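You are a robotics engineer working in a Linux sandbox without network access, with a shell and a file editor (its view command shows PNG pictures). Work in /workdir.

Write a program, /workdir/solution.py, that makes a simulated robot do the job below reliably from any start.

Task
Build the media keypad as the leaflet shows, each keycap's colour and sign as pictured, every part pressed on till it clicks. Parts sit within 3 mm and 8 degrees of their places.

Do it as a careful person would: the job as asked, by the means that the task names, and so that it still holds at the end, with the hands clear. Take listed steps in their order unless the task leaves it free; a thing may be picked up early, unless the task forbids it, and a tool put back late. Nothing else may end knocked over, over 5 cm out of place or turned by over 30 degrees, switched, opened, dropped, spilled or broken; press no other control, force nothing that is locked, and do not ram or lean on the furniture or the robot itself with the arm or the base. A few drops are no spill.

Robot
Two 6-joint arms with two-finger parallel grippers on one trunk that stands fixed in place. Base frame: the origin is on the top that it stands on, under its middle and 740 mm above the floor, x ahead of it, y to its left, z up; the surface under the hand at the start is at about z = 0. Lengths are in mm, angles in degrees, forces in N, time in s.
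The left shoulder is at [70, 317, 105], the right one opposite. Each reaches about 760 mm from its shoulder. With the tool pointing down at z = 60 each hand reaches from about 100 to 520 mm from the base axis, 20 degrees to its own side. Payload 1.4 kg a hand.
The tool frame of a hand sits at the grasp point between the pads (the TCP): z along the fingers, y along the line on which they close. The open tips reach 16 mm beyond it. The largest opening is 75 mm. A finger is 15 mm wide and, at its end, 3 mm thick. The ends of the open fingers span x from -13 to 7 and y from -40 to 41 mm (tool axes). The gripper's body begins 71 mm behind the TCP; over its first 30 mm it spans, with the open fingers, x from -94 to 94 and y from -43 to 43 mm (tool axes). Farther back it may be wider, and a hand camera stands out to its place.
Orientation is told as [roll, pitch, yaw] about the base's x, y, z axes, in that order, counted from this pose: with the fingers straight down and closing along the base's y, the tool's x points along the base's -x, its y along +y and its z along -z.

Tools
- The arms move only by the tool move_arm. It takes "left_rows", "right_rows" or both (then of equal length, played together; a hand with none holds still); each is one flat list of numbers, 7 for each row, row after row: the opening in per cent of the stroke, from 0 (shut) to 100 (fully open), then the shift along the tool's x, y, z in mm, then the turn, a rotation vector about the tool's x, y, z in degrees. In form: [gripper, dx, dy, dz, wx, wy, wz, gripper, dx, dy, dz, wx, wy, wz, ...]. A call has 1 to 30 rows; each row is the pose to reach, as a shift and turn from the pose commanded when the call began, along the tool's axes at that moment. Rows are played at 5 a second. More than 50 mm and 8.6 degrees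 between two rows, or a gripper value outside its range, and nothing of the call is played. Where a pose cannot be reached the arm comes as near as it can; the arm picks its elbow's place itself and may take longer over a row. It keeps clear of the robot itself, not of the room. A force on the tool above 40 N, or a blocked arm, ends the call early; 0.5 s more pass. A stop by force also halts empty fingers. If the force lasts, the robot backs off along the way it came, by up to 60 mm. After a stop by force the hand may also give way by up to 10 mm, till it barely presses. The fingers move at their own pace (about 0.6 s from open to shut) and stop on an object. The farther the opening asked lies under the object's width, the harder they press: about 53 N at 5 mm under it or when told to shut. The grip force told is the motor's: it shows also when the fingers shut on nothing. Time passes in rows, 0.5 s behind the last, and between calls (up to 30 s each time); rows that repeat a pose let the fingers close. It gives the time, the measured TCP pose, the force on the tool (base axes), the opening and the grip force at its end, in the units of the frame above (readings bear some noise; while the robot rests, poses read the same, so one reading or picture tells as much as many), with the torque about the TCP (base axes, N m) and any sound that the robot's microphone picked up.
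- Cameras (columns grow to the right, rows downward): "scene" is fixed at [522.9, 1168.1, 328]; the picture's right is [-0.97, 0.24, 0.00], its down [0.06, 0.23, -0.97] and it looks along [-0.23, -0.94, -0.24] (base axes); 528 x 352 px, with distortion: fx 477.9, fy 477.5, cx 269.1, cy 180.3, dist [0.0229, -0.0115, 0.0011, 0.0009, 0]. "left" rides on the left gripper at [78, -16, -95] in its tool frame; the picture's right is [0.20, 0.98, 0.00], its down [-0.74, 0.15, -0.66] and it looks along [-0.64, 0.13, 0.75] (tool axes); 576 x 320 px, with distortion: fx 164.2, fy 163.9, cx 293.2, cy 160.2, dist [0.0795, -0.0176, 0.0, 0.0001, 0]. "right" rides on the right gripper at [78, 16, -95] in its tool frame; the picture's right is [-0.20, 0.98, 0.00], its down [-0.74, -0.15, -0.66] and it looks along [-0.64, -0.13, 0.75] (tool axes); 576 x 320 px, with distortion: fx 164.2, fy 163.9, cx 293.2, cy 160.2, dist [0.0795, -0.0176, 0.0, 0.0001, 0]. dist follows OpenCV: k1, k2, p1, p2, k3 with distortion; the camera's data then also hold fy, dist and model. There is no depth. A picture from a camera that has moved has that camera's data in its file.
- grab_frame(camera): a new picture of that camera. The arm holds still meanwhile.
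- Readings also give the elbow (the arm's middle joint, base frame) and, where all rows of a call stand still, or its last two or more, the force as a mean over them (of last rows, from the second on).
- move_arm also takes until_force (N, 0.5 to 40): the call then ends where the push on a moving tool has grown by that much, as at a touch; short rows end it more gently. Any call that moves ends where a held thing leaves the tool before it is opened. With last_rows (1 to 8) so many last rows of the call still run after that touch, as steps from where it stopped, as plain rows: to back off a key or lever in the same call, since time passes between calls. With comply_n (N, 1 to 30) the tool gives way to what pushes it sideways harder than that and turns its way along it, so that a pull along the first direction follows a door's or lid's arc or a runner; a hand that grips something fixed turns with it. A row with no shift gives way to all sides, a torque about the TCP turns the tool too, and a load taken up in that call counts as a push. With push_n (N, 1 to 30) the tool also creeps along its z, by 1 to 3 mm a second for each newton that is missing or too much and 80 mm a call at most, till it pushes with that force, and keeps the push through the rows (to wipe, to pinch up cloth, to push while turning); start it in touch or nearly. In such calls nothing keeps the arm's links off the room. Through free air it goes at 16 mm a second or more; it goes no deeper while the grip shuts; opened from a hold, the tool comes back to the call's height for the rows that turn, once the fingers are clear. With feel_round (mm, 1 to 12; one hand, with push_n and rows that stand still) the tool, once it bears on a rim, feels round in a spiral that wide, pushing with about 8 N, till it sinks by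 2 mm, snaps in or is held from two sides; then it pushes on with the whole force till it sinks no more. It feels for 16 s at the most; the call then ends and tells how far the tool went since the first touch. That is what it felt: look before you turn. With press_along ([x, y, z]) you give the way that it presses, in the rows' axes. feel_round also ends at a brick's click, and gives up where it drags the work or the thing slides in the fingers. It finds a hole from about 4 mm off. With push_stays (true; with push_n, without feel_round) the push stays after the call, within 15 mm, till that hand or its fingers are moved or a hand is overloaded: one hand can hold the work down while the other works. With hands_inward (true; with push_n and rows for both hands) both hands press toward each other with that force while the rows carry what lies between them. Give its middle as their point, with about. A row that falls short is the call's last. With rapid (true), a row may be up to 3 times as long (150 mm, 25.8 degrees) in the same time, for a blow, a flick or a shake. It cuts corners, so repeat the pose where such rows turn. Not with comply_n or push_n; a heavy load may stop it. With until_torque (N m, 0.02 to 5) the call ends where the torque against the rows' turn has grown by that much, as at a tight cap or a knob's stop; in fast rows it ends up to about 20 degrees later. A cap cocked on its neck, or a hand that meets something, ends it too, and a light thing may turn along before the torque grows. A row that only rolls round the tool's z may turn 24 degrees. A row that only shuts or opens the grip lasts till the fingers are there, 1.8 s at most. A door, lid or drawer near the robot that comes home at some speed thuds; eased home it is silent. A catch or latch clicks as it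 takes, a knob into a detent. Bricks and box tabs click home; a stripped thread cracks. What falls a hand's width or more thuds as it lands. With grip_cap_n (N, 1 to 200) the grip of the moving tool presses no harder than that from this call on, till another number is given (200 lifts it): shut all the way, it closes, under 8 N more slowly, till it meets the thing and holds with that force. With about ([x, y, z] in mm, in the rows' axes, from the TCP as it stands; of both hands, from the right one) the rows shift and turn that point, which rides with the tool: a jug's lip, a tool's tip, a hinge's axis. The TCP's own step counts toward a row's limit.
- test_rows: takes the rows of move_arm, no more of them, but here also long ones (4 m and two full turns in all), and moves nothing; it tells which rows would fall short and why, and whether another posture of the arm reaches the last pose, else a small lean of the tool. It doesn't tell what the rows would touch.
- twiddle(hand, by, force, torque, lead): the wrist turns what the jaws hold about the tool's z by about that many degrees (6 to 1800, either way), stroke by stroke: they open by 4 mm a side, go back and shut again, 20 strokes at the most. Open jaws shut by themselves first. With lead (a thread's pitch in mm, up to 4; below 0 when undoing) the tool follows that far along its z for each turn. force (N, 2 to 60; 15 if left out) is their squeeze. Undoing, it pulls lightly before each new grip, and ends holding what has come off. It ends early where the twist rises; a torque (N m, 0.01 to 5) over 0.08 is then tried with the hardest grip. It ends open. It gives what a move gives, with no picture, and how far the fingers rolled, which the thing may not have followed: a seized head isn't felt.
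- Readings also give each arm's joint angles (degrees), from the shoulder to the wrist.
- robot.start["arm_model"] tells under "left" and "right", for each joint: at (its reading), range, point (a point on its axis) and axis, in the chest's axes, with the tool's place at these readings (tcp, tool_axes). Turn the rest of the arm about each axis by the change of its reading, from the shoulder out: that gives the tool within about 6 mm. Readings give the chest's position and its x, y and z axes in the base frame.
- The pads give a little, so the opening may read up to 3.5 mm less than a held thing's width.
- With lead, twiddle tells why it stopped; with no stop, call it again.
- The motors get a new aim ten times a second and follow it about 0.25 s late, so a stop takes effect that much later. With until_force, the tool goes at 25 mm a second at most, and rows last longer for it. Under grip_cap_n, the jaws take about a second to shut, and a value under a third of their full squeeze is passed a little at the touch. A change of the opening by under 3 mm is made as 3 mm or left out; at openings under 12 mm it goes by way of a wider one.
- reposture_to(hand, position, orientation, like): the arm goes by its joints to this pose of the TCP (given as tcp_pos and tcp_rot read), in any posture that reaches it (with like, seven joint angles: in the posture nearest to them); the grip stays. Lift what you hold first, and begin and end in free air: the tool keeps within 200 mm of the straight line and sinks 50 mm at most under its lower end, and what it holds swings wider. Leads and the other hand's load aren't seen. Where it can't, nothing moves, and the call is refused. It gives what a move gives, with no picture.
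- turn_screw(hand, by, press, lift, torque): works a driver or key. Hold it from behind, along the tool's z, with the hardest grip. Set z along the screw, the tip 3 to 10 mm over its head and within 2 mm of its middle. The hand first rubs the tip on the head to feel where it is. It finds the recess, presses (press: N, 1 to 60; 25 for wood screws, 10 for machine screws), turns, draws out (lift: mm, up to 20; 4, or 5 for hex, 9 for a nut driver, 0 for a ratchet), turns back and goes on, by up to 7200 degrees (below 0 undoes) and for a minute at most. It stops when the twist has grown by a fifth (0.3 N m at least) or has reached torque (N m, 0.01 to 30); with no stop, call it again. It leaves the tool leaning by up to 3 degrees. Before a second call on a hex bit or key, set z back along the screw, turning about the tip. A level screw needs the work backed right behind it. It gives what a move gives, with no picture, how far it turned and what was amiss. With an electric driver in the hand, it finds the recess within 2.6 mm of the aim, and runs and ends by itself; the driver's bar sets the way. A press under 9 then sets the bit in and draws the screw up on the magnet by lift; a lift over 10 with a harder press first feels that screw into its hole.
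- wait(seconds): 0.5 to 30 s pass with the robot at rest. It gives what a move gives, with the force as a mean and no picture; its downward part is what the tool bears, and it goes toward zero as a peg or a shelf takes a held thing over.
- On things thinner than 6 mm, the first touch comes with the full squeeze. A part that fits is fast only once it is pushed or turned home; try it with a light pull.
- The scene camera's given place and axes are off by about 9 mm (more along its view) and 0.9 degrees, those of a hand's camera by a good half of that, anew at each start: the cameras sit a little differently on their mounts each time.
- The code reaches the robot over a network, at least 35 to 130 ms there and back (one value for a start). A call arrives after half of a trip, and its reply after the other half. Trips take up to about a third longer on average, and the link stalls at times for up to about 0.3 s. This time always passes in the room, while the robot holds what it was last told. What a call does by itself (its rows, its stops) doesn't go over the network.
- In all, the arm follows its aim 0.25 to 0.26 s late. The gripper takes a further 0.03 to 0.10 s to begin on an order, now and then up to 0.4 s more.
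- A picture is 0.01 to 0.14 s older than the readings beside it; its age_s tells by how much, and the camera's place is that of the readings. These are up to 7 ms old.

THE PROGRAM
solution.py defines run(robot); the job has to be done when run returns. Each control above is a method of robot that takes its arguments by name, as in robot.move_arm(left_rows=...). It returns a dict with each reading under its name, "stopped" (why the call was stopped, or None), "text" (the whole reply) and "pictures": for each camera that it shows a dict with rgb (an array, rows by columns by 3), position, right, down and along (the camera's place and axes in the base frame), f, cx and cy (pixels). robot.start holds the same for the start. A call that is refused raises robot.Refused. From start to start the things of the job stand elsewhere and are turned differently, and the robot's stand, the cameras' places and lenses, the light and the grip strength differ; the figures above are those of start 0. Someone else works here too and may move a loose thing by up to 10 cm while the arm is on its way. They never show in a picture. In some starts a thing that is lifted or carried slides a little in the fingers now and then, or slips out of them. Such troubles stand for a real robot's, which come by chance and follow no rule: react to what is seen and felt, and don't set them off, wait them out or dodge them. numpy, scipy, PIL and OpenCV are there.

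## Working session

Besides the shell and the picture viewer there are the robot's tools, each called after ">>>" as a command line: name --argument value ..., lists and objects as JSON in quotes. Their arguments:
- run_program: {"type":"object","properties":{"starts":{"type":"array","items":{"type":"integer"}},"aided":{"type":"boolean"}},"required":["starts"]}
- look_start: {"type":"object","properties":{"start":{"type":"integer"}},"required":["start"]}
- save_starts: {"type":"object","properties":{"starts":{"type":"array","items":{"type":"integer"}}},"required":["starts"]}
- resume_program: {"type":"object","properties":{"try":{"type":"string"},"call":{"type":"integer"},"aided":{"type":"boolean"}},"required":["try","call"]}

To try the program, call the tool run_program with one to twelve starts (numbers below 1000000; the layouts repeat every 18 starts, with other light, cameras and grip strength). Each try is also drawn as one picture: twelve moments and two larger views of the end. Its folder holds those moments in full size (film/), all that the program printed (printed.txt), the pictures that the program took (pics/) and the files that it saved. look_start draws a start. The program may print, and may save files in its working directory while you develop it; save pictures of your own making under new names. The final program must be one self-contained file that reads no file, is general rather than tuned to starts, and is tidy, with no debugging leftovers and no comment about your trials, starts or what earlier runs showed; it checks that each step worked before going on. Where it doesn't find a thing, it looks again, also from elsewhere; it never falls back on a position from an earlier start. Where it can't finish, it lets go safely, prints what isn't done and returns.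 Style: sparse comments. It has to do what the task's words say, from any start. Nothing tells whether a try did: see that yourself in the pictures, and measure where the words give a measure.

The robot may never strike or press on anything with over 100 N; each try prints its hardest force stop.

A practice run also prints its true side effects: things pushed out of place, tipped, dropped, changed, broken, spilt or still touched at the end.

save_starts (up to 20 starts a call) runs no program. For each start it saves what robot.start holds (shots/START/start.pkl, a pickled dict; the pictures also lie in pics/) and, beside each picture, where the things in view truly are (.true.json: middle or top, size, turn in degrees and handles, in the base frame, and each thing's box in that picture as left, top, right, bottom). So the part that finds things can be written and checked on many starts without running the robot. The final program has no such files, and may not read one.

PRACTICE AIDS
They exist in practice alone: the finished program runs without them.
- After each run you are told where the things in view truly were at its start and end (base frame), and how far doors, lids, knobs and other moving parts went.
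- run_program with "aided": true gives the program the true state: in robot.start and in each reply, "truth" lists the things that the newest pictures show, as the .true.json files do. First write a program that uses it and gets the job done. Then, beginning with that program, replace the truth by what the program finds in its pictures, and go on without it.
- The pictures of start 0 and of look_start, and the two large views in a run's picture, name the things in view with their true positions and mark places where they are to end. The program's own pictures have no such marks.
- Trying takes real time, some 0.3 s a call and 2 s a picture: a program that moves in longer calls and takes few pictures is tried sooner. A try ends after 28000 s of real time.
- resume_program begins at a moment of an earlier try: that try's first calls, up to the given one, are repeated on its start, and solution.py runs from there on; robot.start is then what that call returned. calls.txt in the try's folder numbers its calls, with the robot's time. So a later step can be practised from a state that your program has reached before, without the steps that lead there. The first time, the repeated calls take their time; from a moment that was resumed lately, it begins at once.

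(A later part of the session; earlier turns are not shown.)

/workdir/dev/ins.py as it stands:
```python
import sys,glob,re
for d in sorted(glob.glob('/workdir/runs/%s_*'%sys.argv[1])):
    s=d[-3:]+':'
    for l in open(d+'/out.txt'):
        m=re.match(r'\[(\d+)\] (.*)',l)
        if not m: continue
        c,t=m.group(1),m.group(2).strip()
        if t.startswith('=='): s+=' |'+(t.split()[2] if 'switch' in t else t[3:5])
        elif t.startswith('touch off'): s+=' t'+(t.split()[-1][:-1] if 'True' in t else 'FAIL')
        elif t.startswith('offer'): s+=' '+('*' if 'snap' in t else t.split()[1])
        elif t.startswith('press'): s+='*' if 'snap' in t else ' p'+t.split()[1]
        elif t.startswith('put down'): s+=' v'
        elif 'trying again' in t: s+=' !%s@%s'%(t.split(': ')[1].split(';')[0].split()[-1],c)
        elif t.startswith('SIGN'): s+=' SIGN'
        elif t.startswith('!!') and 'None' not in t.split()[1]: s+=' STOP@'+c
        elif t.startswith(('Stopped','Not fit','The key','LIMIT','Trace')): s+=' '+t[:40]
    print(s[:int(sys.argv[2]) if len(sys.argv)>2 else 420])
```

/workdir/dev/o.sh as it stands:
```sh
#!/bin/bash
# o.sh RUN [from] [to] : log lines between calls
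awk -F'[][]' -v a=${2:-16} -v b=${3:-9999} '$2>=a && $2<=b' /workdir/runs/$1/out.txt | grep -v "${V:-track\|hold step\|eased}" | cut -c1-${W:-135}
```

>>> run_program --starts '[230,231,232,233,234,236,238,240]'

```text
start 230: the program ran to its end; ended at 1120 s after 672 calls; force stops 0; side effects: none; picture: runs/037_start230/film.png
truly, at the start (base frame, mm): keypad case middle [341.0, 358.0, 14.0], turned -37.0 degrees; key switch middle [644.0, 429.0, 8.0], turned 112.0 degrees; key switch middle [605.0, 461.0, 8.0], turned 2.0 degrees; key switch middle [532.0, 470.0, 14.0], turned -135.0 degrees; key switch middle [461.0, 518.0, 8.0], turned 39.0 degrees; key switch middle [498.0, 561.0, 8.0], turned -95.0 degrees; key switch middle [511.0, 388.0, 8.0], turned 44.0 degrees; blue keycap middle [172.0, 225.0, 9.0], turned -132.0 degrees; green keycap middle [240.0, 228.0, 9.0], turned -132.0 degrees; purple keycap middle [140.0, 189.0, 9.0], turned -132.0 degrees; yellow keycap middle [176.0, 157.0, 9.0], turned -132.0 degrees; red keycap middle [205.0, 260.0, 9.0], turned -132.0 degrees; white keycap middle [208.0, 192.0, 9.0], turned -132.0 degrees; display module middle [568.0, 634.0, 6.0], turned 131.0 degrees; copper knob middle [124.0, 136.0, 12.0], turned -132.0 degrees; keycap tray middle [174.0, 191.0, 5.0], turned -132.0 degrees
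truly, at the end (base frame, mm): keypad case middle [341.0, 360.0, 14.0], turned -38.0 degrees; key switch middle [326.0, 347.0, 19.0], turned 52.0 degrees; key switch middle [311.0, 359.0, 19.0], turned -38.0 degrees; key switch middle [350.0, 377.0, 19.0], turned 52.0 degrees; key switch middle [320.0, 401.0, 19.0], turned -128.0 degrees; key switch middle [296.0, 371.0, 19.0], turned 142.0 degrees; key switch middle [335.0, 389.0, 19.0], turned 52.0 degrees; blue keycap middle [320.0, 401.0, 28.0], turned -39.0 degrees; green keycap middle [335.0, 389.0, 28.0], turned -38.0 degrees; purple keycap middle [350.0, 377.0, 28.0], turned -38.0 degrees; yellow keycap middle [296.0, 371.0, 28.0], turned -39.0 degrees; red keycap middle [311.0, 359.0, 28.0], turned -39.0 degrees; white keycap middle [326.0, 347.0, 28.0], turned -38.0 degrees; display module middle [384.0, 352.0, 19.0], turned -38.0 degrees; copper knob middle [359.0, 321.0, 25.0], turned -126.0 degrees; keycap tray middle [172.0, 192.0, 5.0], turned -132.0 degrees

start 231: the program ran to its end; ended at 1147 s after 678 calls; force stops 0; side effects: none; picture: runs/037_start231/film.png
truly, at the start (base frame, mm): keypad case middle [375.0, 267.0, 14.0], turned -7.0 degrees; key switch middle [594.0, 443.0, 8.0], turned -104.0 degrees; key switch middle [577.0, 376.0, 8.0], turned 165.0 degrees; key switch middle [616.0, 497.0, 8.0], turned -16.0 degrees; key switch middle [528.0, 589.0, 8.0], turned 108.0 degrees; key switch middle [484.0, 370.0, 8.0], turned 33.0 degrees; key switch middle [443.0, 504.0, 8.0], turned 101.0 degrees; blue keycap middle [143.0, 173.0, 9.0], turned -130.0 degrees; green keycap middle [211.0, 179.0, 9.0], turned -130.0 degrees; purple keycap middle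 [113.0, 136.0, 9.0], turned -130.0 degrees; yellow keycap middle [150.0, 105.0, 9.0], turned -130.0 degrees; red keycap middle [174.0, 210.0, 9.0], turned -130.0 degrees; white keycap middle [180.0, 142.0, 9.0], turned -130.0 degrees; display module middle [373.0, 448.0, 6.0], turned -83.0 degrees; copper knob middle [99.0, 82.0, 12.0], turned -130.0 degrees; keypad leaflet middle [488.0, 28.0, 133.0], turned -132.0 degrees
truly, at the end (base frame, mm): keypad case middle [375.0, 267.0, 14.0], turned -7.0 degrees; key switch middle [373.0, 287.0, 19.0], turned -97.0 degrees; key switch middle [335.0, 292.0, 19.0], turned 82.0 degrees; key switch middle [354.0, 289.0, 19.0], turned 83.0 degrees; blue keycap middle [335.0, 292.0, 28.0], turned -7.0 degrees; green keycap middle [354.0, 289.0, 28.0], turned -8.0 degrees; purple keycap middle [373.0, 287.0, 28.0], turned -8.0 degrees; yellow keycap middle [331.0, 254.0, 28.0], turned -8.0 degrees; red keycap middle [349.0, 251.0, 28.0], turned -8.0 degrees; white keycap middle [368.0, 249.0, 28.0], turned -7.0 degrees; display module middle [415.0, 282.0, 20.0], turned -7.0 degrees; copper knob middle [410.0, 242.0, 25.0], turned -90.0 degrees; keypad leaflet middle [488.0, 28.0, 133.0], turned -132.0 degrees; switch holder middle [495.0, 467.0, 6.0], turned -135.0 degrees; keycap tray middle [147.0, 139.0, 5.0], turned -130.0 degrees; yellow polishing cloth middle [766.0, 380.0, 18.0], its own corners [[804.0, 313.0, 1.0], [874.0, 362.0, 7.0], [690.0, 423.0, 1.0], [671.0, 297.0, 1.0]], 29% lying open

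start 232: the program ran to its end; ended at 1046 s after 665 calls; force stops 0; side effects: none; picture: runs/037_start232/film.png
truly, at the start (base frame, mm): keypad case middle [304.0, 298.0, 14.0], turned 39.0 degrees; key switch middle [595.0, 423.0, 8.0], turned -90.0 degrees; key switch middle [589.0, 593.0, 8.0], turned -112.0 degrees; key switch middle [559.0, 385.0, 8.0], turned 58.0 degrees; key switch middle [389.0, 412.0, 8.0], turned -88.0 degrees; key switch middle [417.0, 382.0, 8.0], turned 146.0 degrees; key switch middle [481.0, 356.0, 8.0], turned -151.0 degrees; blue keycap middle [149.0, 196.0, 9.0], turned -131.0 degrees; green keycap middle [217.0, 201.0, 9.0], turned -131.0 degrees; purple keycap middle [117.0, 160.0, 9.0], turned -131.0 degrees; yellow keycap middle [153.0, 129.0, 9.0], turned -131.0 degrees; red keycap middle [181.0, 232.0, 9.0], turned -131.0 degrees; white keycap middle [185.0, 165.0, 9.0], turned -131.0 degrees; display module middle [444.0, 416.0, 14.0], turned -135.0 degrees; copper knob middle [102.0, 107.0, 12.0], turned -131.0 degrees; switch holder middle [495.0, 467.0, 6.0], turned -135.0 degrees
truly, at the end (base frame, mm): keypad case middle [303.0, 298.0, 14.0], turned 39.0 degrees; key switch middle [298.0, 268.0, 19.0], turned -51.0 degrees; key switch middle [312.0, 281.0, 19.0], turned -51.0 degrees; key switch middle [283.0, 256.0, 19.0], turned 39.0 degrees; blue keycap middle [259.0, 286.0, 28.0], turned 39.0 degrees; green keycap middle [273.0, 298.0, 28.0], turned 39.0 degrees; purple keycap middle [288.0, 310.0, 28.0], turned 39.0 degrees; yellow keycap middle [283.0, 256.0, 28.0], turned 39.0 degrees; red keycap middle [298.0, 268.0, 28.0], turned 39.0 degrees; white keycap middle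 [312.0, 281.0, 28.0], turned 40.0 degrees; display module middle [320.0, 337.0, 20.0], turned 40.0 degrees; copper knob middle [345.0, 306.0, 25.0], turned -108.0 degrees; switch holder middle [495.0, 467.0, 6.0], turned -135.0 degrees; keycap tray middle [151.0, 163.0, 5.0], turned -131.0 degrees; keypad leaflet middle [479.0, -12.0, 133.0], turned -134.0 degrees; yellow polishing cloth middle [766.0, 380.0, 18.0], its own corners [[804.0, 313.0, 1.0], [874.0, 362.0, 7.0], [690.0, 423.0, 1.0], [671.0, 297.0, 1.0]], 29% lying open

start 233: the program ran to its end; ended at 1409 s after 804 calls; force stops 0; side effects: none; picture: runs/037_start233/film.png
truly, at the start (base frame, mm): keypad case middle [367.0, 319.0, 14.0], turned -87.0 degrees; key switch middle [621.0, 452.0, 8.0], turned -111.0 degrees; key switch middle [673.0, 498.0, 8.0], turned 43.0 degrees; key switch middle [617.0, 497.0, 8.0], turned -39.0 degrees; key switch middle [544.0, 611.0, 8.0], turned 108.0 degrees; key switch middle [467.0, 531.0, 8.0], turned 169.0 degrees; key switch middle [533.0, 422.0, 9.0], turned 132.0 degrees; blue keycap middle [175.0, 209.0, 9.0], turned -133.0 degrees; green keycap middle [243.0, 211.0, 9.0], turned -133.0 degrees; purple keycap middle [143.0, 174.0, 9.0], turned -133.0 degrees; yellow keycap middle [178.0, 141.0, 9.0], turned -133.0 degrees; red keycap middle [208.0, 244.0, 9.0], turned -133.0 degrees; white keycap middle [211.0, 176.0, 9.0], turned -133.0 degrees; display module middle [449.0, 421.0, 9.0], turned -125.0 degrees; copper knob middle [126.0, 121.0, 12.0], turned -133.0 degrees; keycap tray middle [177.0, 175.0, 5.0], turned -133.0 degrees
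truly, at the end (base frame, mm): keypad case middle [368.0, 321.0, 14.0], turned -88.0 degrees; key switch middle [347.0, 363.0, 19.0], turned -88.0 degrees; key switch middle [348.0, 324.0, 19.0], turned 93.0 degrees; key switch middle [348.0, 343.0, 19.0], turned 3.0 degrees; key switch middle [386.0, 326.0, 19.0], turned -178.0 degrees; key switch middle [385.0, 364.0, 19.0], turned -179.0 degrees; key switch middle [386.0, 345.0, 19.0], turned -178.0 degrees; blue keycap middle [385.0, 364.0, 28.0], turned -88.0 degrees; green keycap middle [386.0, 345.0, 28.0], turned -88.0 degrees; purple keycap middle [386.0, 326.0, 28.0], turned -88.0 degrees; yellow keycap middle [347.0, 363.0, 28.0], turned -88.0 degrees; red keycap middle [348.0, 343.0, 28.0], turned -89.0 degrees; white keycap middle [348.0, 324.0, 28.0], turned -87.0 degrees; display module middle [389.0, 284.0, 19.0], turned -89.0 degrees; copper knob middle [349.0, 283.0, 25.0], turned -137.0 degrees; keycap tray middle [177.0, 175.0, 5.0], turned -133.0 degrees

start 234: the program ran to its end; ended at 1230 s after 729 calls; force stops 0; side effects: none; picture: runs/037_start234/film.png
truly, at the start (base frame, mm): keypad case middle [353.0, 346.0, 14.0], turned -33.0 degrees; key switch middle [571.0, 353.0, 8.0], turned 78.0 degrees; key switch middle [542.0, 387.0, 8.0], turned 105.0 degrees; key switch middle [605.0, 435.0, 8.0], turned -139.0 degrees; key switch middle [525.0, 589.0, 8.0], turned 51.0 degrees; key switch middle [492.0, 561.0, 8.0], turned 102.0 degrees; key switch middle [478.0, 353.0, 8.0], turned -20.0 degrees; blue keycap middle [154.0, 168.0, 9.0], turned -128.0 degrees; green keycap middle [221.0, 176.0, 9.0], turned -128.0 degrees; purple keycap middle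 [124.0, 130.0, 9.0], turned -128.0 degrees; yellow keycap middle [162.0, 100.0, 9.0], turned -128.0 degrees; red keycap middle [183.0, 206.0, 9.0], turned -128.0 degrees; white keycap middle [192.0, 138.0, 9.0], turned -128.0 degrees; display module middle [374.0, 455.0, 10.0], turned 66.0 degrees; copper knob middle [112.0, 76.0, 12.0], turned -128.0 degrees; switch holder middle [495.0, 467.0, 6.0], turned -135.0 degrees
truly, at the end (base frame, mm): keypad case middle [353.0, 346.0, 14.0], turned -34.0 degrees; key switch middle [307.0, 354.0, 19.0], turned -34.0 degrees; key switch middle [344.0, 375.0, 19.0], turned 56.0 degrees; key switch middle [323.0, 343.0, 19.0], turned 55.0 degrees; key switch middle [339.0, 332.0, 19.0], turned -34.0 degrees; key switch middle [360.0, 364.0, 19.0], turned -34.0 degrees; key switch middle [329.0, 385.0, 19.0], turned -34.0 degrees; blue keycap middle [329.0, 385.0, 28.0], turned -33.0 degrees; green keycap middle [344.0, 375.0, 28.0], turned -34.0 degrees; purple keycap middle [360.0, 364.0, 28.0], turned -36.0 degrees; yellow keycap middle [307.0, 354.0, 28.0], turned -35.0 degrees; red keycap middle [323.0, 343.0, 28.0], turned -35.0 degrees; white keycap middle [339.0, 332.0, 28.0], turned -35.0 degrees; display module middle [396.0, 341.0, 20.0], turned -34.0 degrees; copper knob middle [373.0, 308.0, 25.0], turned -129.0 degrees; switch holder middle [495.0, 466.0, 6.0], turned -135.0 degrees

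start 236: the program ran to its end; ended at 1226 s after 699 calls; force stops 0; side effects: none; picture: runs/037_start236/film.png
truly, at the start (base frame, mm): keypad case middle [306.0, 279.0, 14.0], turned -62.0 degrees; key switch middle [593.0, 529.0, 10.0], turned 90.0 degrees; key switch middle [552.0, 367.0, 8.0], turned -100.0 degrees; key switch middle [646.0, 482.0, 8.0], turned 175.0 degrees; key switch middle [522.0, 588.0, 8.0], turned -16.0 degrees; key switch middle [466.0, 549.0, 8.0], turned -47.0 degrees; key switch middle [377.0, 445.0, 8.0], turned 166.0 degrees; blue keycap middle [160.0, 180.0, 9.0], turned -139.0 degrees; green keycap middle [228.0, 176.0, 9.0], turned -139.0 degrees; yellow keycap middle [155.0, 113.0, 9.0], turned -139.0 degrees; red keycap middle [196.0, 212.0, 9.0], turned -139.0 degrees; white keycap middle [191.0, 144.0, 9.0], turned -139.0 degrees; display module middle [425.0, 495.0, 6.0], turned 136.0 degrees; copper knob middle [102.0, 98.0, 12.0], turned -139.0 degrees; switch holder middle [495.0, 467.0, 6.0], turned -135.0 degrees; keypad leaflet middle [458.0, 100.0, 133.0], turned -126.0 degrees
truly, at the end (base frame, mm): keypad case middle [307.0, 280.0, 14.0], turned -63.0 degrees; key switch middle [280.0, 292.0, 19.0], turned -63.0 degrees; key switch middle [322.0, 292.0, 19.0], turned 116.0 degrees; key switch middle [288.0, 275.0, 19.0], turned -63.0 degrees; key switch middle [271.0, 309.0, 19.0], turned -63.0 degrees; key switch middle [314.0, 309.0, 19.0], turned 27.0 degrees; key switch middle [305.0, 326.0, 19.0], turned 27.0 degrees; blue keycap middle [305.0, 326.0, 28.0], turned -63.0 degrees; green keycap middle [314.0, 309.0, 28.0], turned -64.0 degrees; purple keycap middle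 [322.0, 292.0, 28.0], turned -64.0 degrees; yellow keycap middle [271.0, 309.0, 28.0], turned -64.0 degrees; red keycap middle [280.0, 292.0, 28.0], turned -63.0 degrees; white keycap middle [288.0, 275.0, 28.0], turned -63.0 degrees; display module middle [342.0, 255.0, 19.0], turned -63.0 degrees; copper knob middle [306.0, 237.0, 25.0], turned -154.0 degrees; keypad leaflet middle [458.0, 100.0, 133.0], turned -126.0 degrees

start 238: the program ran to its end; ended at 1367 s after 779 calls; force stops 0; side effects: none; picture: runs/037_start238/film.png
truly, at the start (base frame, mm): keypad case middle [433.0, 318.0, 14.0], turned -57.0 degrees; key switch middle [658.0, 478.0, 8.0], turned -139.0 degrees; key switch middle [640.0, 510.0, 8.0], turned -58.0 degrees; key switch middle [609.0, 444.0, 8.0], turned -111.0 degrees; key switch middle [564.0, 588.0, 14.0], turned -134.0 degrees; key switch middle [482.0, 390.0, 8.0], turned 12.0 degrees; key switch middle [548.0, 425.0, 8.0], turned -75.0 degrees; blue keycap middle [211.0, 234.0, 9.0], turned -129.0 degrees; green keycap middle [278.0, 241.0, 9.0], turned -129.0 degrees; purple keycap middle [181.0, 197.0, 9.0], turned -129.0 degrees; yellow keycap middle [218.0, 166.0, 9.0], turned -129.0 degrees; red keycap middle [241.0, 271.0, 9.0], turned -129.0 degrees; white keycap middle [248.0, 203.0, 9.0], turned -129.0 degrees; display module middle [429.0, 501.0, 10.0], turned -72.0 degrees; copper knob middle [167.0, 143.0, 12.0], turned -129.0 degrees; keycap tray middle [214.0, 200.0, 5.0], turned -129.0 degrees
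truly, at the end (base frame, mm): keypad case middle [431.0, 319.0, 14.0], turned -57.0 degrees; key switch middle [413.0, 312.0, 19.0], turned 123.0 degrees; key switch middle [402.0, 328.0, 19.0], turned -146.0 degrees; key switch middle [445.0, 333.0, 19.0], turned -146.0 degrees; key switch middle [392.0, 344.0, 19.0], turned 123.0 degrees; key switch middle [424.0, 365.0, 19.0], turned -146.0 degrees; key switch middle [434.0, 349.0, 19.0], turned -146.0 degrees; blue keycap middle [424.0, 365.0, 28.0], turned -57.0 degrees; green keycap middle [434.0, 349.0, 28.0], turned -57.0 degrees; purple keycap middle [445.0, 333.0, 28.0], turned -57.0 degrees; yellow keycap middle [392.0, 344.0, 28.0], turned -57.0 degrees; red keycap middle [402.0, 328.0, 28.0], turned -57.0 degrees; white keycap middle [413.0, 312.0, 28.0], turned -57.0 degrees; display module middle [469.0, 298.0, 20.0], turned -56.0 degrees; copper knob middle [435.0, 276.0, 25.0], turned -88.0 degrees; keypad leaflet middle [552.0, 135.0, 133.0], turned -137.0 degrees

start 240: the program ran to its end; ended at 1036 s after 622 calls; force stops 0; side effects: none; picture: runs/037_start240/film.png
truly, at the start (base frame, mm): keypad case middle [329.0, 291.0, 14.0], turned 2.0 degrees; key switch middle [567.0, 394.0, 8.0], turned 135.0 degrees; key switch middle [612.0, 485.0, 8.0], turned -89.0 degrees; key switch middle [557.0, 431.0, 8.0], turned -12.0 degrees; key switch middle [394.0, 401.0, 8.0], turned -92.0 degrees; key switch middle [445.0, 515.0, 8.0], turned -132.0 degrees; key switch middle [462.0, 468.0, 14.0], turned -135.0 degrees; blue keycap middle [153.0, 188.0, 9.0], turned -145.0 degrees; green keycap middle [220.0, 176.0, 9.0], turned -145.0 degrees; purple keycap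 middle [114.0, 160.0, 9.0], turned -145.0 degrees; yellow keycap middle [141.0, 121.0, 9.0], turned -145.0 degrees; red keycap middle [192.0, 216.0, 9.0], turned -145.0 degrees; white keycap middle [181.0, 149.0, 9.0], turned -145.0 degrees; display module middle [510.0, 589.0, 10.0], turned 55.0 degrees; copper knob middle [87.0, 112.0, 12.0], turned -145.0 degrees; keypad leaflet middle [458.0, 34.0, 133.0], turned -142.0 degrees
truly, at the end (base frame, mm): keypad case middle [329.0, 291.0, 14.0], turned 2.0 degrees; key switch middle [286.0, 308.0, 19.0], turned 2.0 degrees; key switch middle [324.0, 310.0, 19.0], turned 92.0 degrees; key switch middle [305.0, 309.0, 19.0], turned -88.0 degrees; blue keycap middle [286.0, 308.0, 28.0], turned 2.0 degrees; green keycap middle [305.0, 309.0, 28.0], turned 2.0 degrees; purple keycap middle [324.0, 310.0, 28.0], turned 2.0 degrees; yellow keycap middle [288.0, 270.0, 28.0], turned 2.0 degrees; red keycap middle [307.0, 271.0, 28.0], turned 3.0 degrees; white keycap middle [326.0, 272.0, 28.0], turned 3.0 degrees; display module middle [367.0, 312.0, 19.0], turned 4.0 degrees; copper knob middle [368.0, 272.0, 25.0], turned -125.0 degrees; keypad leaflet middle [458.0, 34.0, 133.0], turned -142.0 degrees; switch holder middle [496.0, 468.0, 6.0], turned -135.0 degrees; keycap tray middle [147.0, 154.0, 5.0], turned -145.0 degrees; yellow polishing cloth middle [766.0, 380.0, 18.0], its own corners [[804.0, 313.0, 1.0], [874.0, 362.0, 7.0], [690.0, 423.0, 1.0], [671.0, 297.0, 1.0]], 29% lying open
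```

```bash
cd /workdir && python dev/ins.py 037 900; grep -h "grip err" runs/037_*/out.txt | sed 's/.*err \[//; s/\] dz//' | awk '{x+=$1*$1;y+=$2*$2;z+=$4*$4;n++; if($1*$1>12||$2*$2>9||$4*$4>4) print} END{print n,sqrt(x/n),sqrt(y/n),sqrt(z/n)}'
```

```text
230: |1 t-0.0 1.2* |2 t-1.4 1.0* |3 t0.6 0.8* |4 v t-0.4 0.9* |5 v t-0.5 0.9* |6 v t-1.1 1.0* |bl v t0.8 * |gr t0.0 * |pu v t-0.0 * |ye t0.1 * |re t0.4 * |wh t0.0 * |di v t-0.7 * |kn t-1.1 * The keypad is built.
231: |1 t-0.7 1.1* |2 v t-1.3 1.3* |3 t-0.7 4.1 v t-1.0 0.7* |4 v t-0.7 0.7* |5 v t-2.5 1.2* |6 t-0.9 0.4* |bl t-0.8 * |gr t-0.2 * |pu t-0.5 * |ye t-0.3 * |re t-0.3 * |wh !was@561 t-0.7 * |di t-0.2 * |kn t-2.1 * The keypad is built.
232: |1 v t-0.2 1.0* |2 t-0.3 1.0* |3 t-0.6 0.9* |4 v t0.3 0.9* |5 v t0.1 0.5* |6 v t-0.7 1.0* |bl t-0.1 * |gr t-0.3 * |pu t-0.3 * |ye t-0.5 * |re t-0.3 * |wh t-0.2 * |di t-1.0 6.9 * |kn t0.9 9.8 9.6 9.9 * The keypad is built.
233: |1 t-1.9 2.0* |2 t-3.2 6.1 v t-0.7 0.8* |3 v t-1.1 1.5* |4 v t-0.8 0.7* |5 v t-0.4 0.6* |6 v t-0.5 0.7* |bl t0.1 3.9 3.1 * |gr t-0.5 * |pu t0.1 * |ye t-0.3 * |re t0.7 4.2 3.4 * |wh t-0.5 * |di !was@684 v !something@719 v t0.4 * |kn t-1.6 * The keypad is built.
234: |1 t-1.9 2.1* |2 t-0.8 1.8* |3 t-0.4 6.7 v t-1.2 0.6* |4 v t-1.1 0.8* |5 v t-0.9 0.8* |6 v t-1.4 0.7* |bl t-0.4 * |gr t-0.4 * |pu t-1.2 1.1 * |ye !was@502 !was@508 !was@515 !was@522 t-1.0 * |re t-0.9 * |wh t-1.2 * |di v t-0.7 * |kn t-2.2 * The keypad is built.
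236: |1 t-0.8 1.0* |2 v t-1.5 0.8* |3 v t-1.1 1.2* |4 v t-0.2 1.0* |5 v t-0.9 1.1* |6 !nothing@352 v t-0.4 0.9* |bl t-0.5 * |gr t-0.6 * |pu t-0.2 * |ye t0.2 * |re t0.6 * |wh t-0.4 * |di v t-0.5 * |kn t-0.2 * The keypad is built.
238: |1 t1.1 1.6* |2 v t0.3 0.9* |3 v t0.4 1.2* |4 v t0.8 0.7* |5 v t0.2 5.5 6.2 5.9 1.0 pFalse !heard@341 t0.3 0.7* |6 v t0.3 0.6* |bl t0.8 3.8 * |gr t0.8 * |pu t-0.2 * |ye t0.4 * |re t0.6 * |wh t0.0 * |di v v t0.8 * |kn t-0.4 * The keypad is built.
240: |1 t-1.2 0.6* |2 t-0.5 0.8* |3 t-1.1 1.1* |4 v t-0.8 1.1* |5 v t-0.8 0.8* |6 v t-1.4 1.1* |bl t-1.1 * |gr t-0.7 * |pu t-1.0 * |ye t-1.5 * |re t-0.9 * |wh t-0.6 * |di v t-1.4 * |kn t-2.1 * The keypad is built.
-3.1 -1.1 -2.2 3.7
2.1 -0.4 1.8 -2.7
157 0.908067 0.708097 0.719784
```

View /workdir/runs/037_start233/film.png

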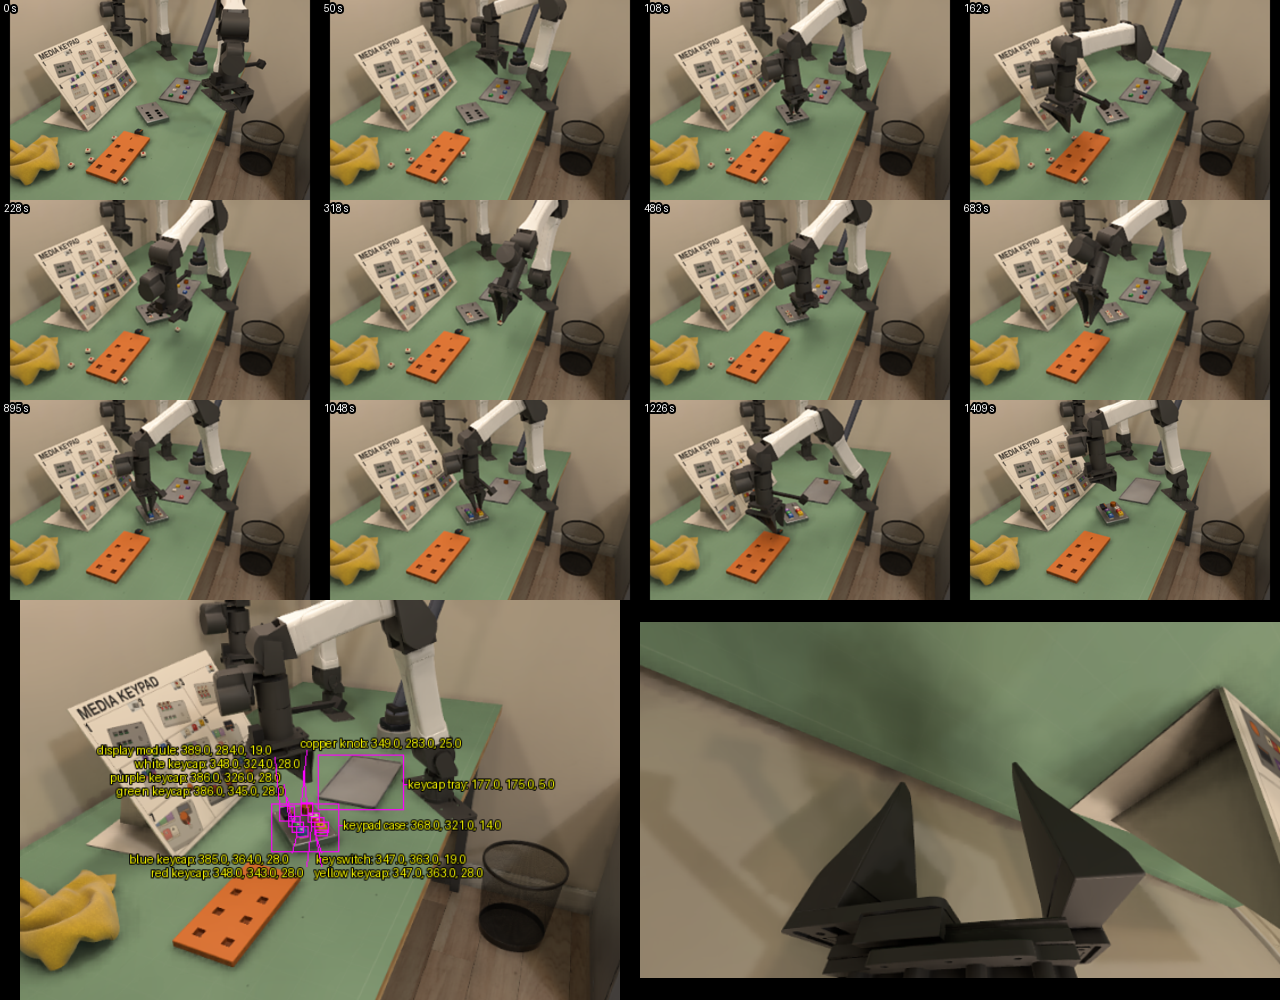

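```bash
cd /workdir && export V='track|eased|hold step' W=140; dev/o.sh 037_start234 494 532; echo; dev/o.sh 037_start238 305 356; echo; dev/o.sh 037_start236 330 366;  echo; dev/o.sh 037_start233 670 730; echo; V='eased' dev/o.sh 037_start232 610 665
```

```text
[496]   examine None 
[499]   examine None 
[502] found holder [498 473 -134]
[502] yellow keycap: it is not where it was; trying again
[505]   examine None 
[508]   examine None 
[508] yellow keycap: it is not where it was; trying again
[512]   examine None 
[515]   examine None 
[515] yellow keycap: it is not where it was; trying again
[518]   examine None 
[522]   examine None 
[522] yellow keycap: it is not where it was; trying again

[306]    track case [0.2 0.3 0.0 0.0] mis 15
[306]    hold step [0.2 0.2 0.0] [0.0 0.3 0.1] at [2.2 0.2 16.3] w 14.2 sure True
[311]      settled part [0.2 0.8 8.5] t1 F0
[312]      sink part [-0.3 0.6 5.9] t1 F4
[313]      wiggled part [-1.5 1.1 5.5] t1 F8
[313]   offer 6.2 
[314]   TUG False
[317]    track case [-0.2 -0.0 0.0 -0.1] mis 16
[317]    hold step [0.2 0.2 0.0] [-0.0 0.4 0.3] at [2.2 0.2 16.3] w 14.2 sure True
[320]      settled part [-0.2 0.3 8.7] t0 F-1
[321]      sink part [-0.9 0.1 5.6] t1 F5
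[322]      wiggled part [-2.5 0.6 5.2] t2 F8
[322]   offer 5.9 
[323]   TUG False
[326]    track case [-0.2 0.1 0.0 -0.0] mis 17
[326]    hold step [0.4 0.2 -0.0] [0.0 0.3 0.3] at [2.4 0.2 16.2] w 14.2 sure True
[328]      settled part [1.6 1.0 9.5] t0 F1
[329]      sink part [0.8 -0.3 0.7] t1 F2
[330]      sink part [0.9 -0.4 0.5] t1 F6
[330]   offer 1.0 
[331]      eased part [0.5 -1.1 0.7] t2 F2
[340]      unsettled tip [0.9 1.3 5.5] F-0
[341]      sink tip [1.0 1.5 4.9] F4
[341]   feel 4.6 F4
[341]   press False 
[341] switch 5: no click was heard; trying again
[345]    track case [-1.6 -0.9 0.5 1.7] mis 23
[345]   examine [423.5 334.5 24.9] y34 t0 m0.50 fl(16.8, False) lean0 moved 7.4 
[345]   grasp c0.4 p0 sk0 o25 cov28 drop 5.6 r365
[348]      settled tip [4.1 3.1 8.2] F0
[349]   feel 0.5 F7
[351]      settled tip [3.4 4.0 -4.3] F-1
[351]   grip err [-0.3 1.0 -0.0] dz 0.0
[353]    hold step [0.0 0.3 -0.0] [-0.2 0.2 1.5] at [1.8 0.2 17.1] w 14.5 sure True
[356]    track case [0.4 -0.1 -0.3 0.0] mis 13
[356]    hold step [-0.3 -0.0 -0.0] [-0.1 -0.0 0.3] at [1.5 0.2 17.1] w 14.5 sure True

[331]      eased tip [-1.2 -0.8 -0.6] F1
[331]   press True snap
[332] == switch 6 t 615 cpu 136
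[337]   examine [647.1 475.1 8.2] y-4 t0 m0.78 fl(0, False) lean0 moved 2.1 
[337]   grasp c9.0 p40 sk0 o25 cov24 drop 2.1 r608
[346]   feel 1.6 F8
[350]   grip err [-0.3 -0.3 1.5] dz -1.0
[352] switch 6: the fingers shut on nothing; trying again
[357]   examine [684.8 518.2 8.1] y-4 t0 m0.67 fl(0, False) lean0 moved 57.3 
[361]   examine [684.8 519.6 8.8] y-5 t0 m0.76 fl(0, False) lean0 moved 1.5 
[361]   grasp c15.0 p50 sk28 o32 cov20 drop 0.5 r654

[671]      settled part [-0.1 2.0 10.4] t1 F-1
[672]      sink part [-0.6 -0.4 1.3] t2 F4
[673]    !! None snap F [-1.1 -1.6 14.8] w 17.1
[673]      push 20 part [-1.4 -0.5 -1.2] t1 F15
[675]      eased part [-0.8 -0.9 -0.2] t2 F1
[675]   offer 1.6 snap
[675]      eased part [-0.8 -0.9 -0.2] t2 F1
[677] == display t 1153 cpu 203
[680]   examine None 
[682]   examine None 
[684] found tray [177 170 47]
[684] display: it is not where it was; trying again
[687]    track holder [-3.7 2.8 0.0 -0.3] mis 16
[687]   examine [448.6 420.4 9.4] y-123 t0 m0.55 fl(0, False) lean0 moved 6.2 
[691]    track holder [1.5 1.9 0.0 0.6] mis 9
[691]   examine [449.8 419.6 8.6] y-134 t0 m0.49 fl(0, False) lean0 moved 1.7 
[691]   grasp c1.4 p0 sk0 o43 cov34 drop 0.5 r408
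[697]   feel -1.4 F5
[699]   grip err [0.6 -0.1 0.7] dz -0.7
[701]    hold step [-5.4 3.0 0.0] [0.3 0.0 0.6] at [-3.5 3.4 38.3] w 10.8 sure False
[702]   put down at [338 460] tilt hand 21 part 20
[706]   feel 9.1 F8
[712]   examine [336.7 457.9 16.4] y28 t90 m0.68 fl(0, False) lean0 moved 10.4 
[716]   examine [337.4 459.2 17.0] y23 t90 m0.64 fl(0, False) lean0 moved 1.5 
[716]   grasp c8.8 p-28 sk0 o29 cov162 drop 14.2 r319
[719]   feel 10.5 F13
[719] display: a finger met something; trying again
[725]   examine [336.6 458.8 16.9] y114 t90 m0.64 fl(0, False) lean0 moved 0.8 
[725]   grasp c9.4 p40 sk0 o29 cov170 drop 12.7 r318
[729]   feel 0.5 F5
[730]   grip err [-1.3 0.6 0.3] dz 0.6

[610]    hold step [-0.5 0.8 -0.1] [0.1 -0.5 0.1] at [2.0 0.4 20.2] w 20.6 sure True
[613]    track case [-1.6 -1.5 -1.4 0.0] mis 25
[613]    hold step [-0.7 -0.2 0.0] [-0.1 0.0 0.1] at [1.3 0.1 20.3] w 20.6 sure True
[623]   feel 0.9 F4
[624]   touch off True [-0.6 0.1 0.9]
[626]    track case [-0.2 0.6 -0.0 -0.3] mis 19
[626]    hold step [-0.8 -0.1 0.0] [-0.0 0.1 0.1] at [0.5 0.3 21.1] w 20.6 sure True
[627]      settled part [0.1 0.0 13.5] t1 F-0
[628]      sink part [-0.3 0.8 9.2] t2 F9
[629]      wiggled part [-0.3 1.0 9.3] t2 F8
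[629]   offer 9.8 
[630]   TUG False
[633]    track case [0.0 0.5 -0.0 -0.2] mis 19
[633]    hold step [-0.1 -0.0 0.0] [-0.0 0.1 0.1] at [0.5 0.3 21.1] w 20.6 sure True
[639]      settled part [0.3 -0.6 12.8] t0 F0
[640]      sink part [-0.4 0.1 9.1] t2 F8
[641]      wiggled part [-0.3 0.7 9.1] t2 F8
[641]   offer 9.6 
[642]   TUG False
[645]    track case [-0.0 -0.1 -0.0 0.1] mis 18
[645]    hold step [-0.2 -0.1 0.0] [0.0 0.1 0.0] at [0.4 0.2 21.1] w 20.6 sure True
[648]      settled part [-0.5 0.5 13.6] t1 F-1
[649]      sink part [-1.1 0.7 9.3] t2 F8
[650]      wiggled part [-1.2 0.5 9.3] t3 F9
[650]   offer 9.9 
[651]   TUG False
[654]    track case [0.3 0.1 -0.0 -0.1] mis 17
[654]    hold step [-0.1 -0.1 0.0] [-0.1 0.1 0.1] at [0.4 0.2 21.1] w 20.6 sure True
[656]      settled part [1.5 -1.7 14.0] t0 F1
[657]      sink part [0.3 -0.9 -0.2] t2 F4
[658]      wiggled part [0.9 -0.8 -0.9] t3 F7
[659]    !! None snap F [1.6 -0.3 15.7] w 20.6
[659]      push 20 part [1.0 -1.0 -2.7] t3 F16
[662]   offer -0.5 snap
[665] The keypad is built.
```

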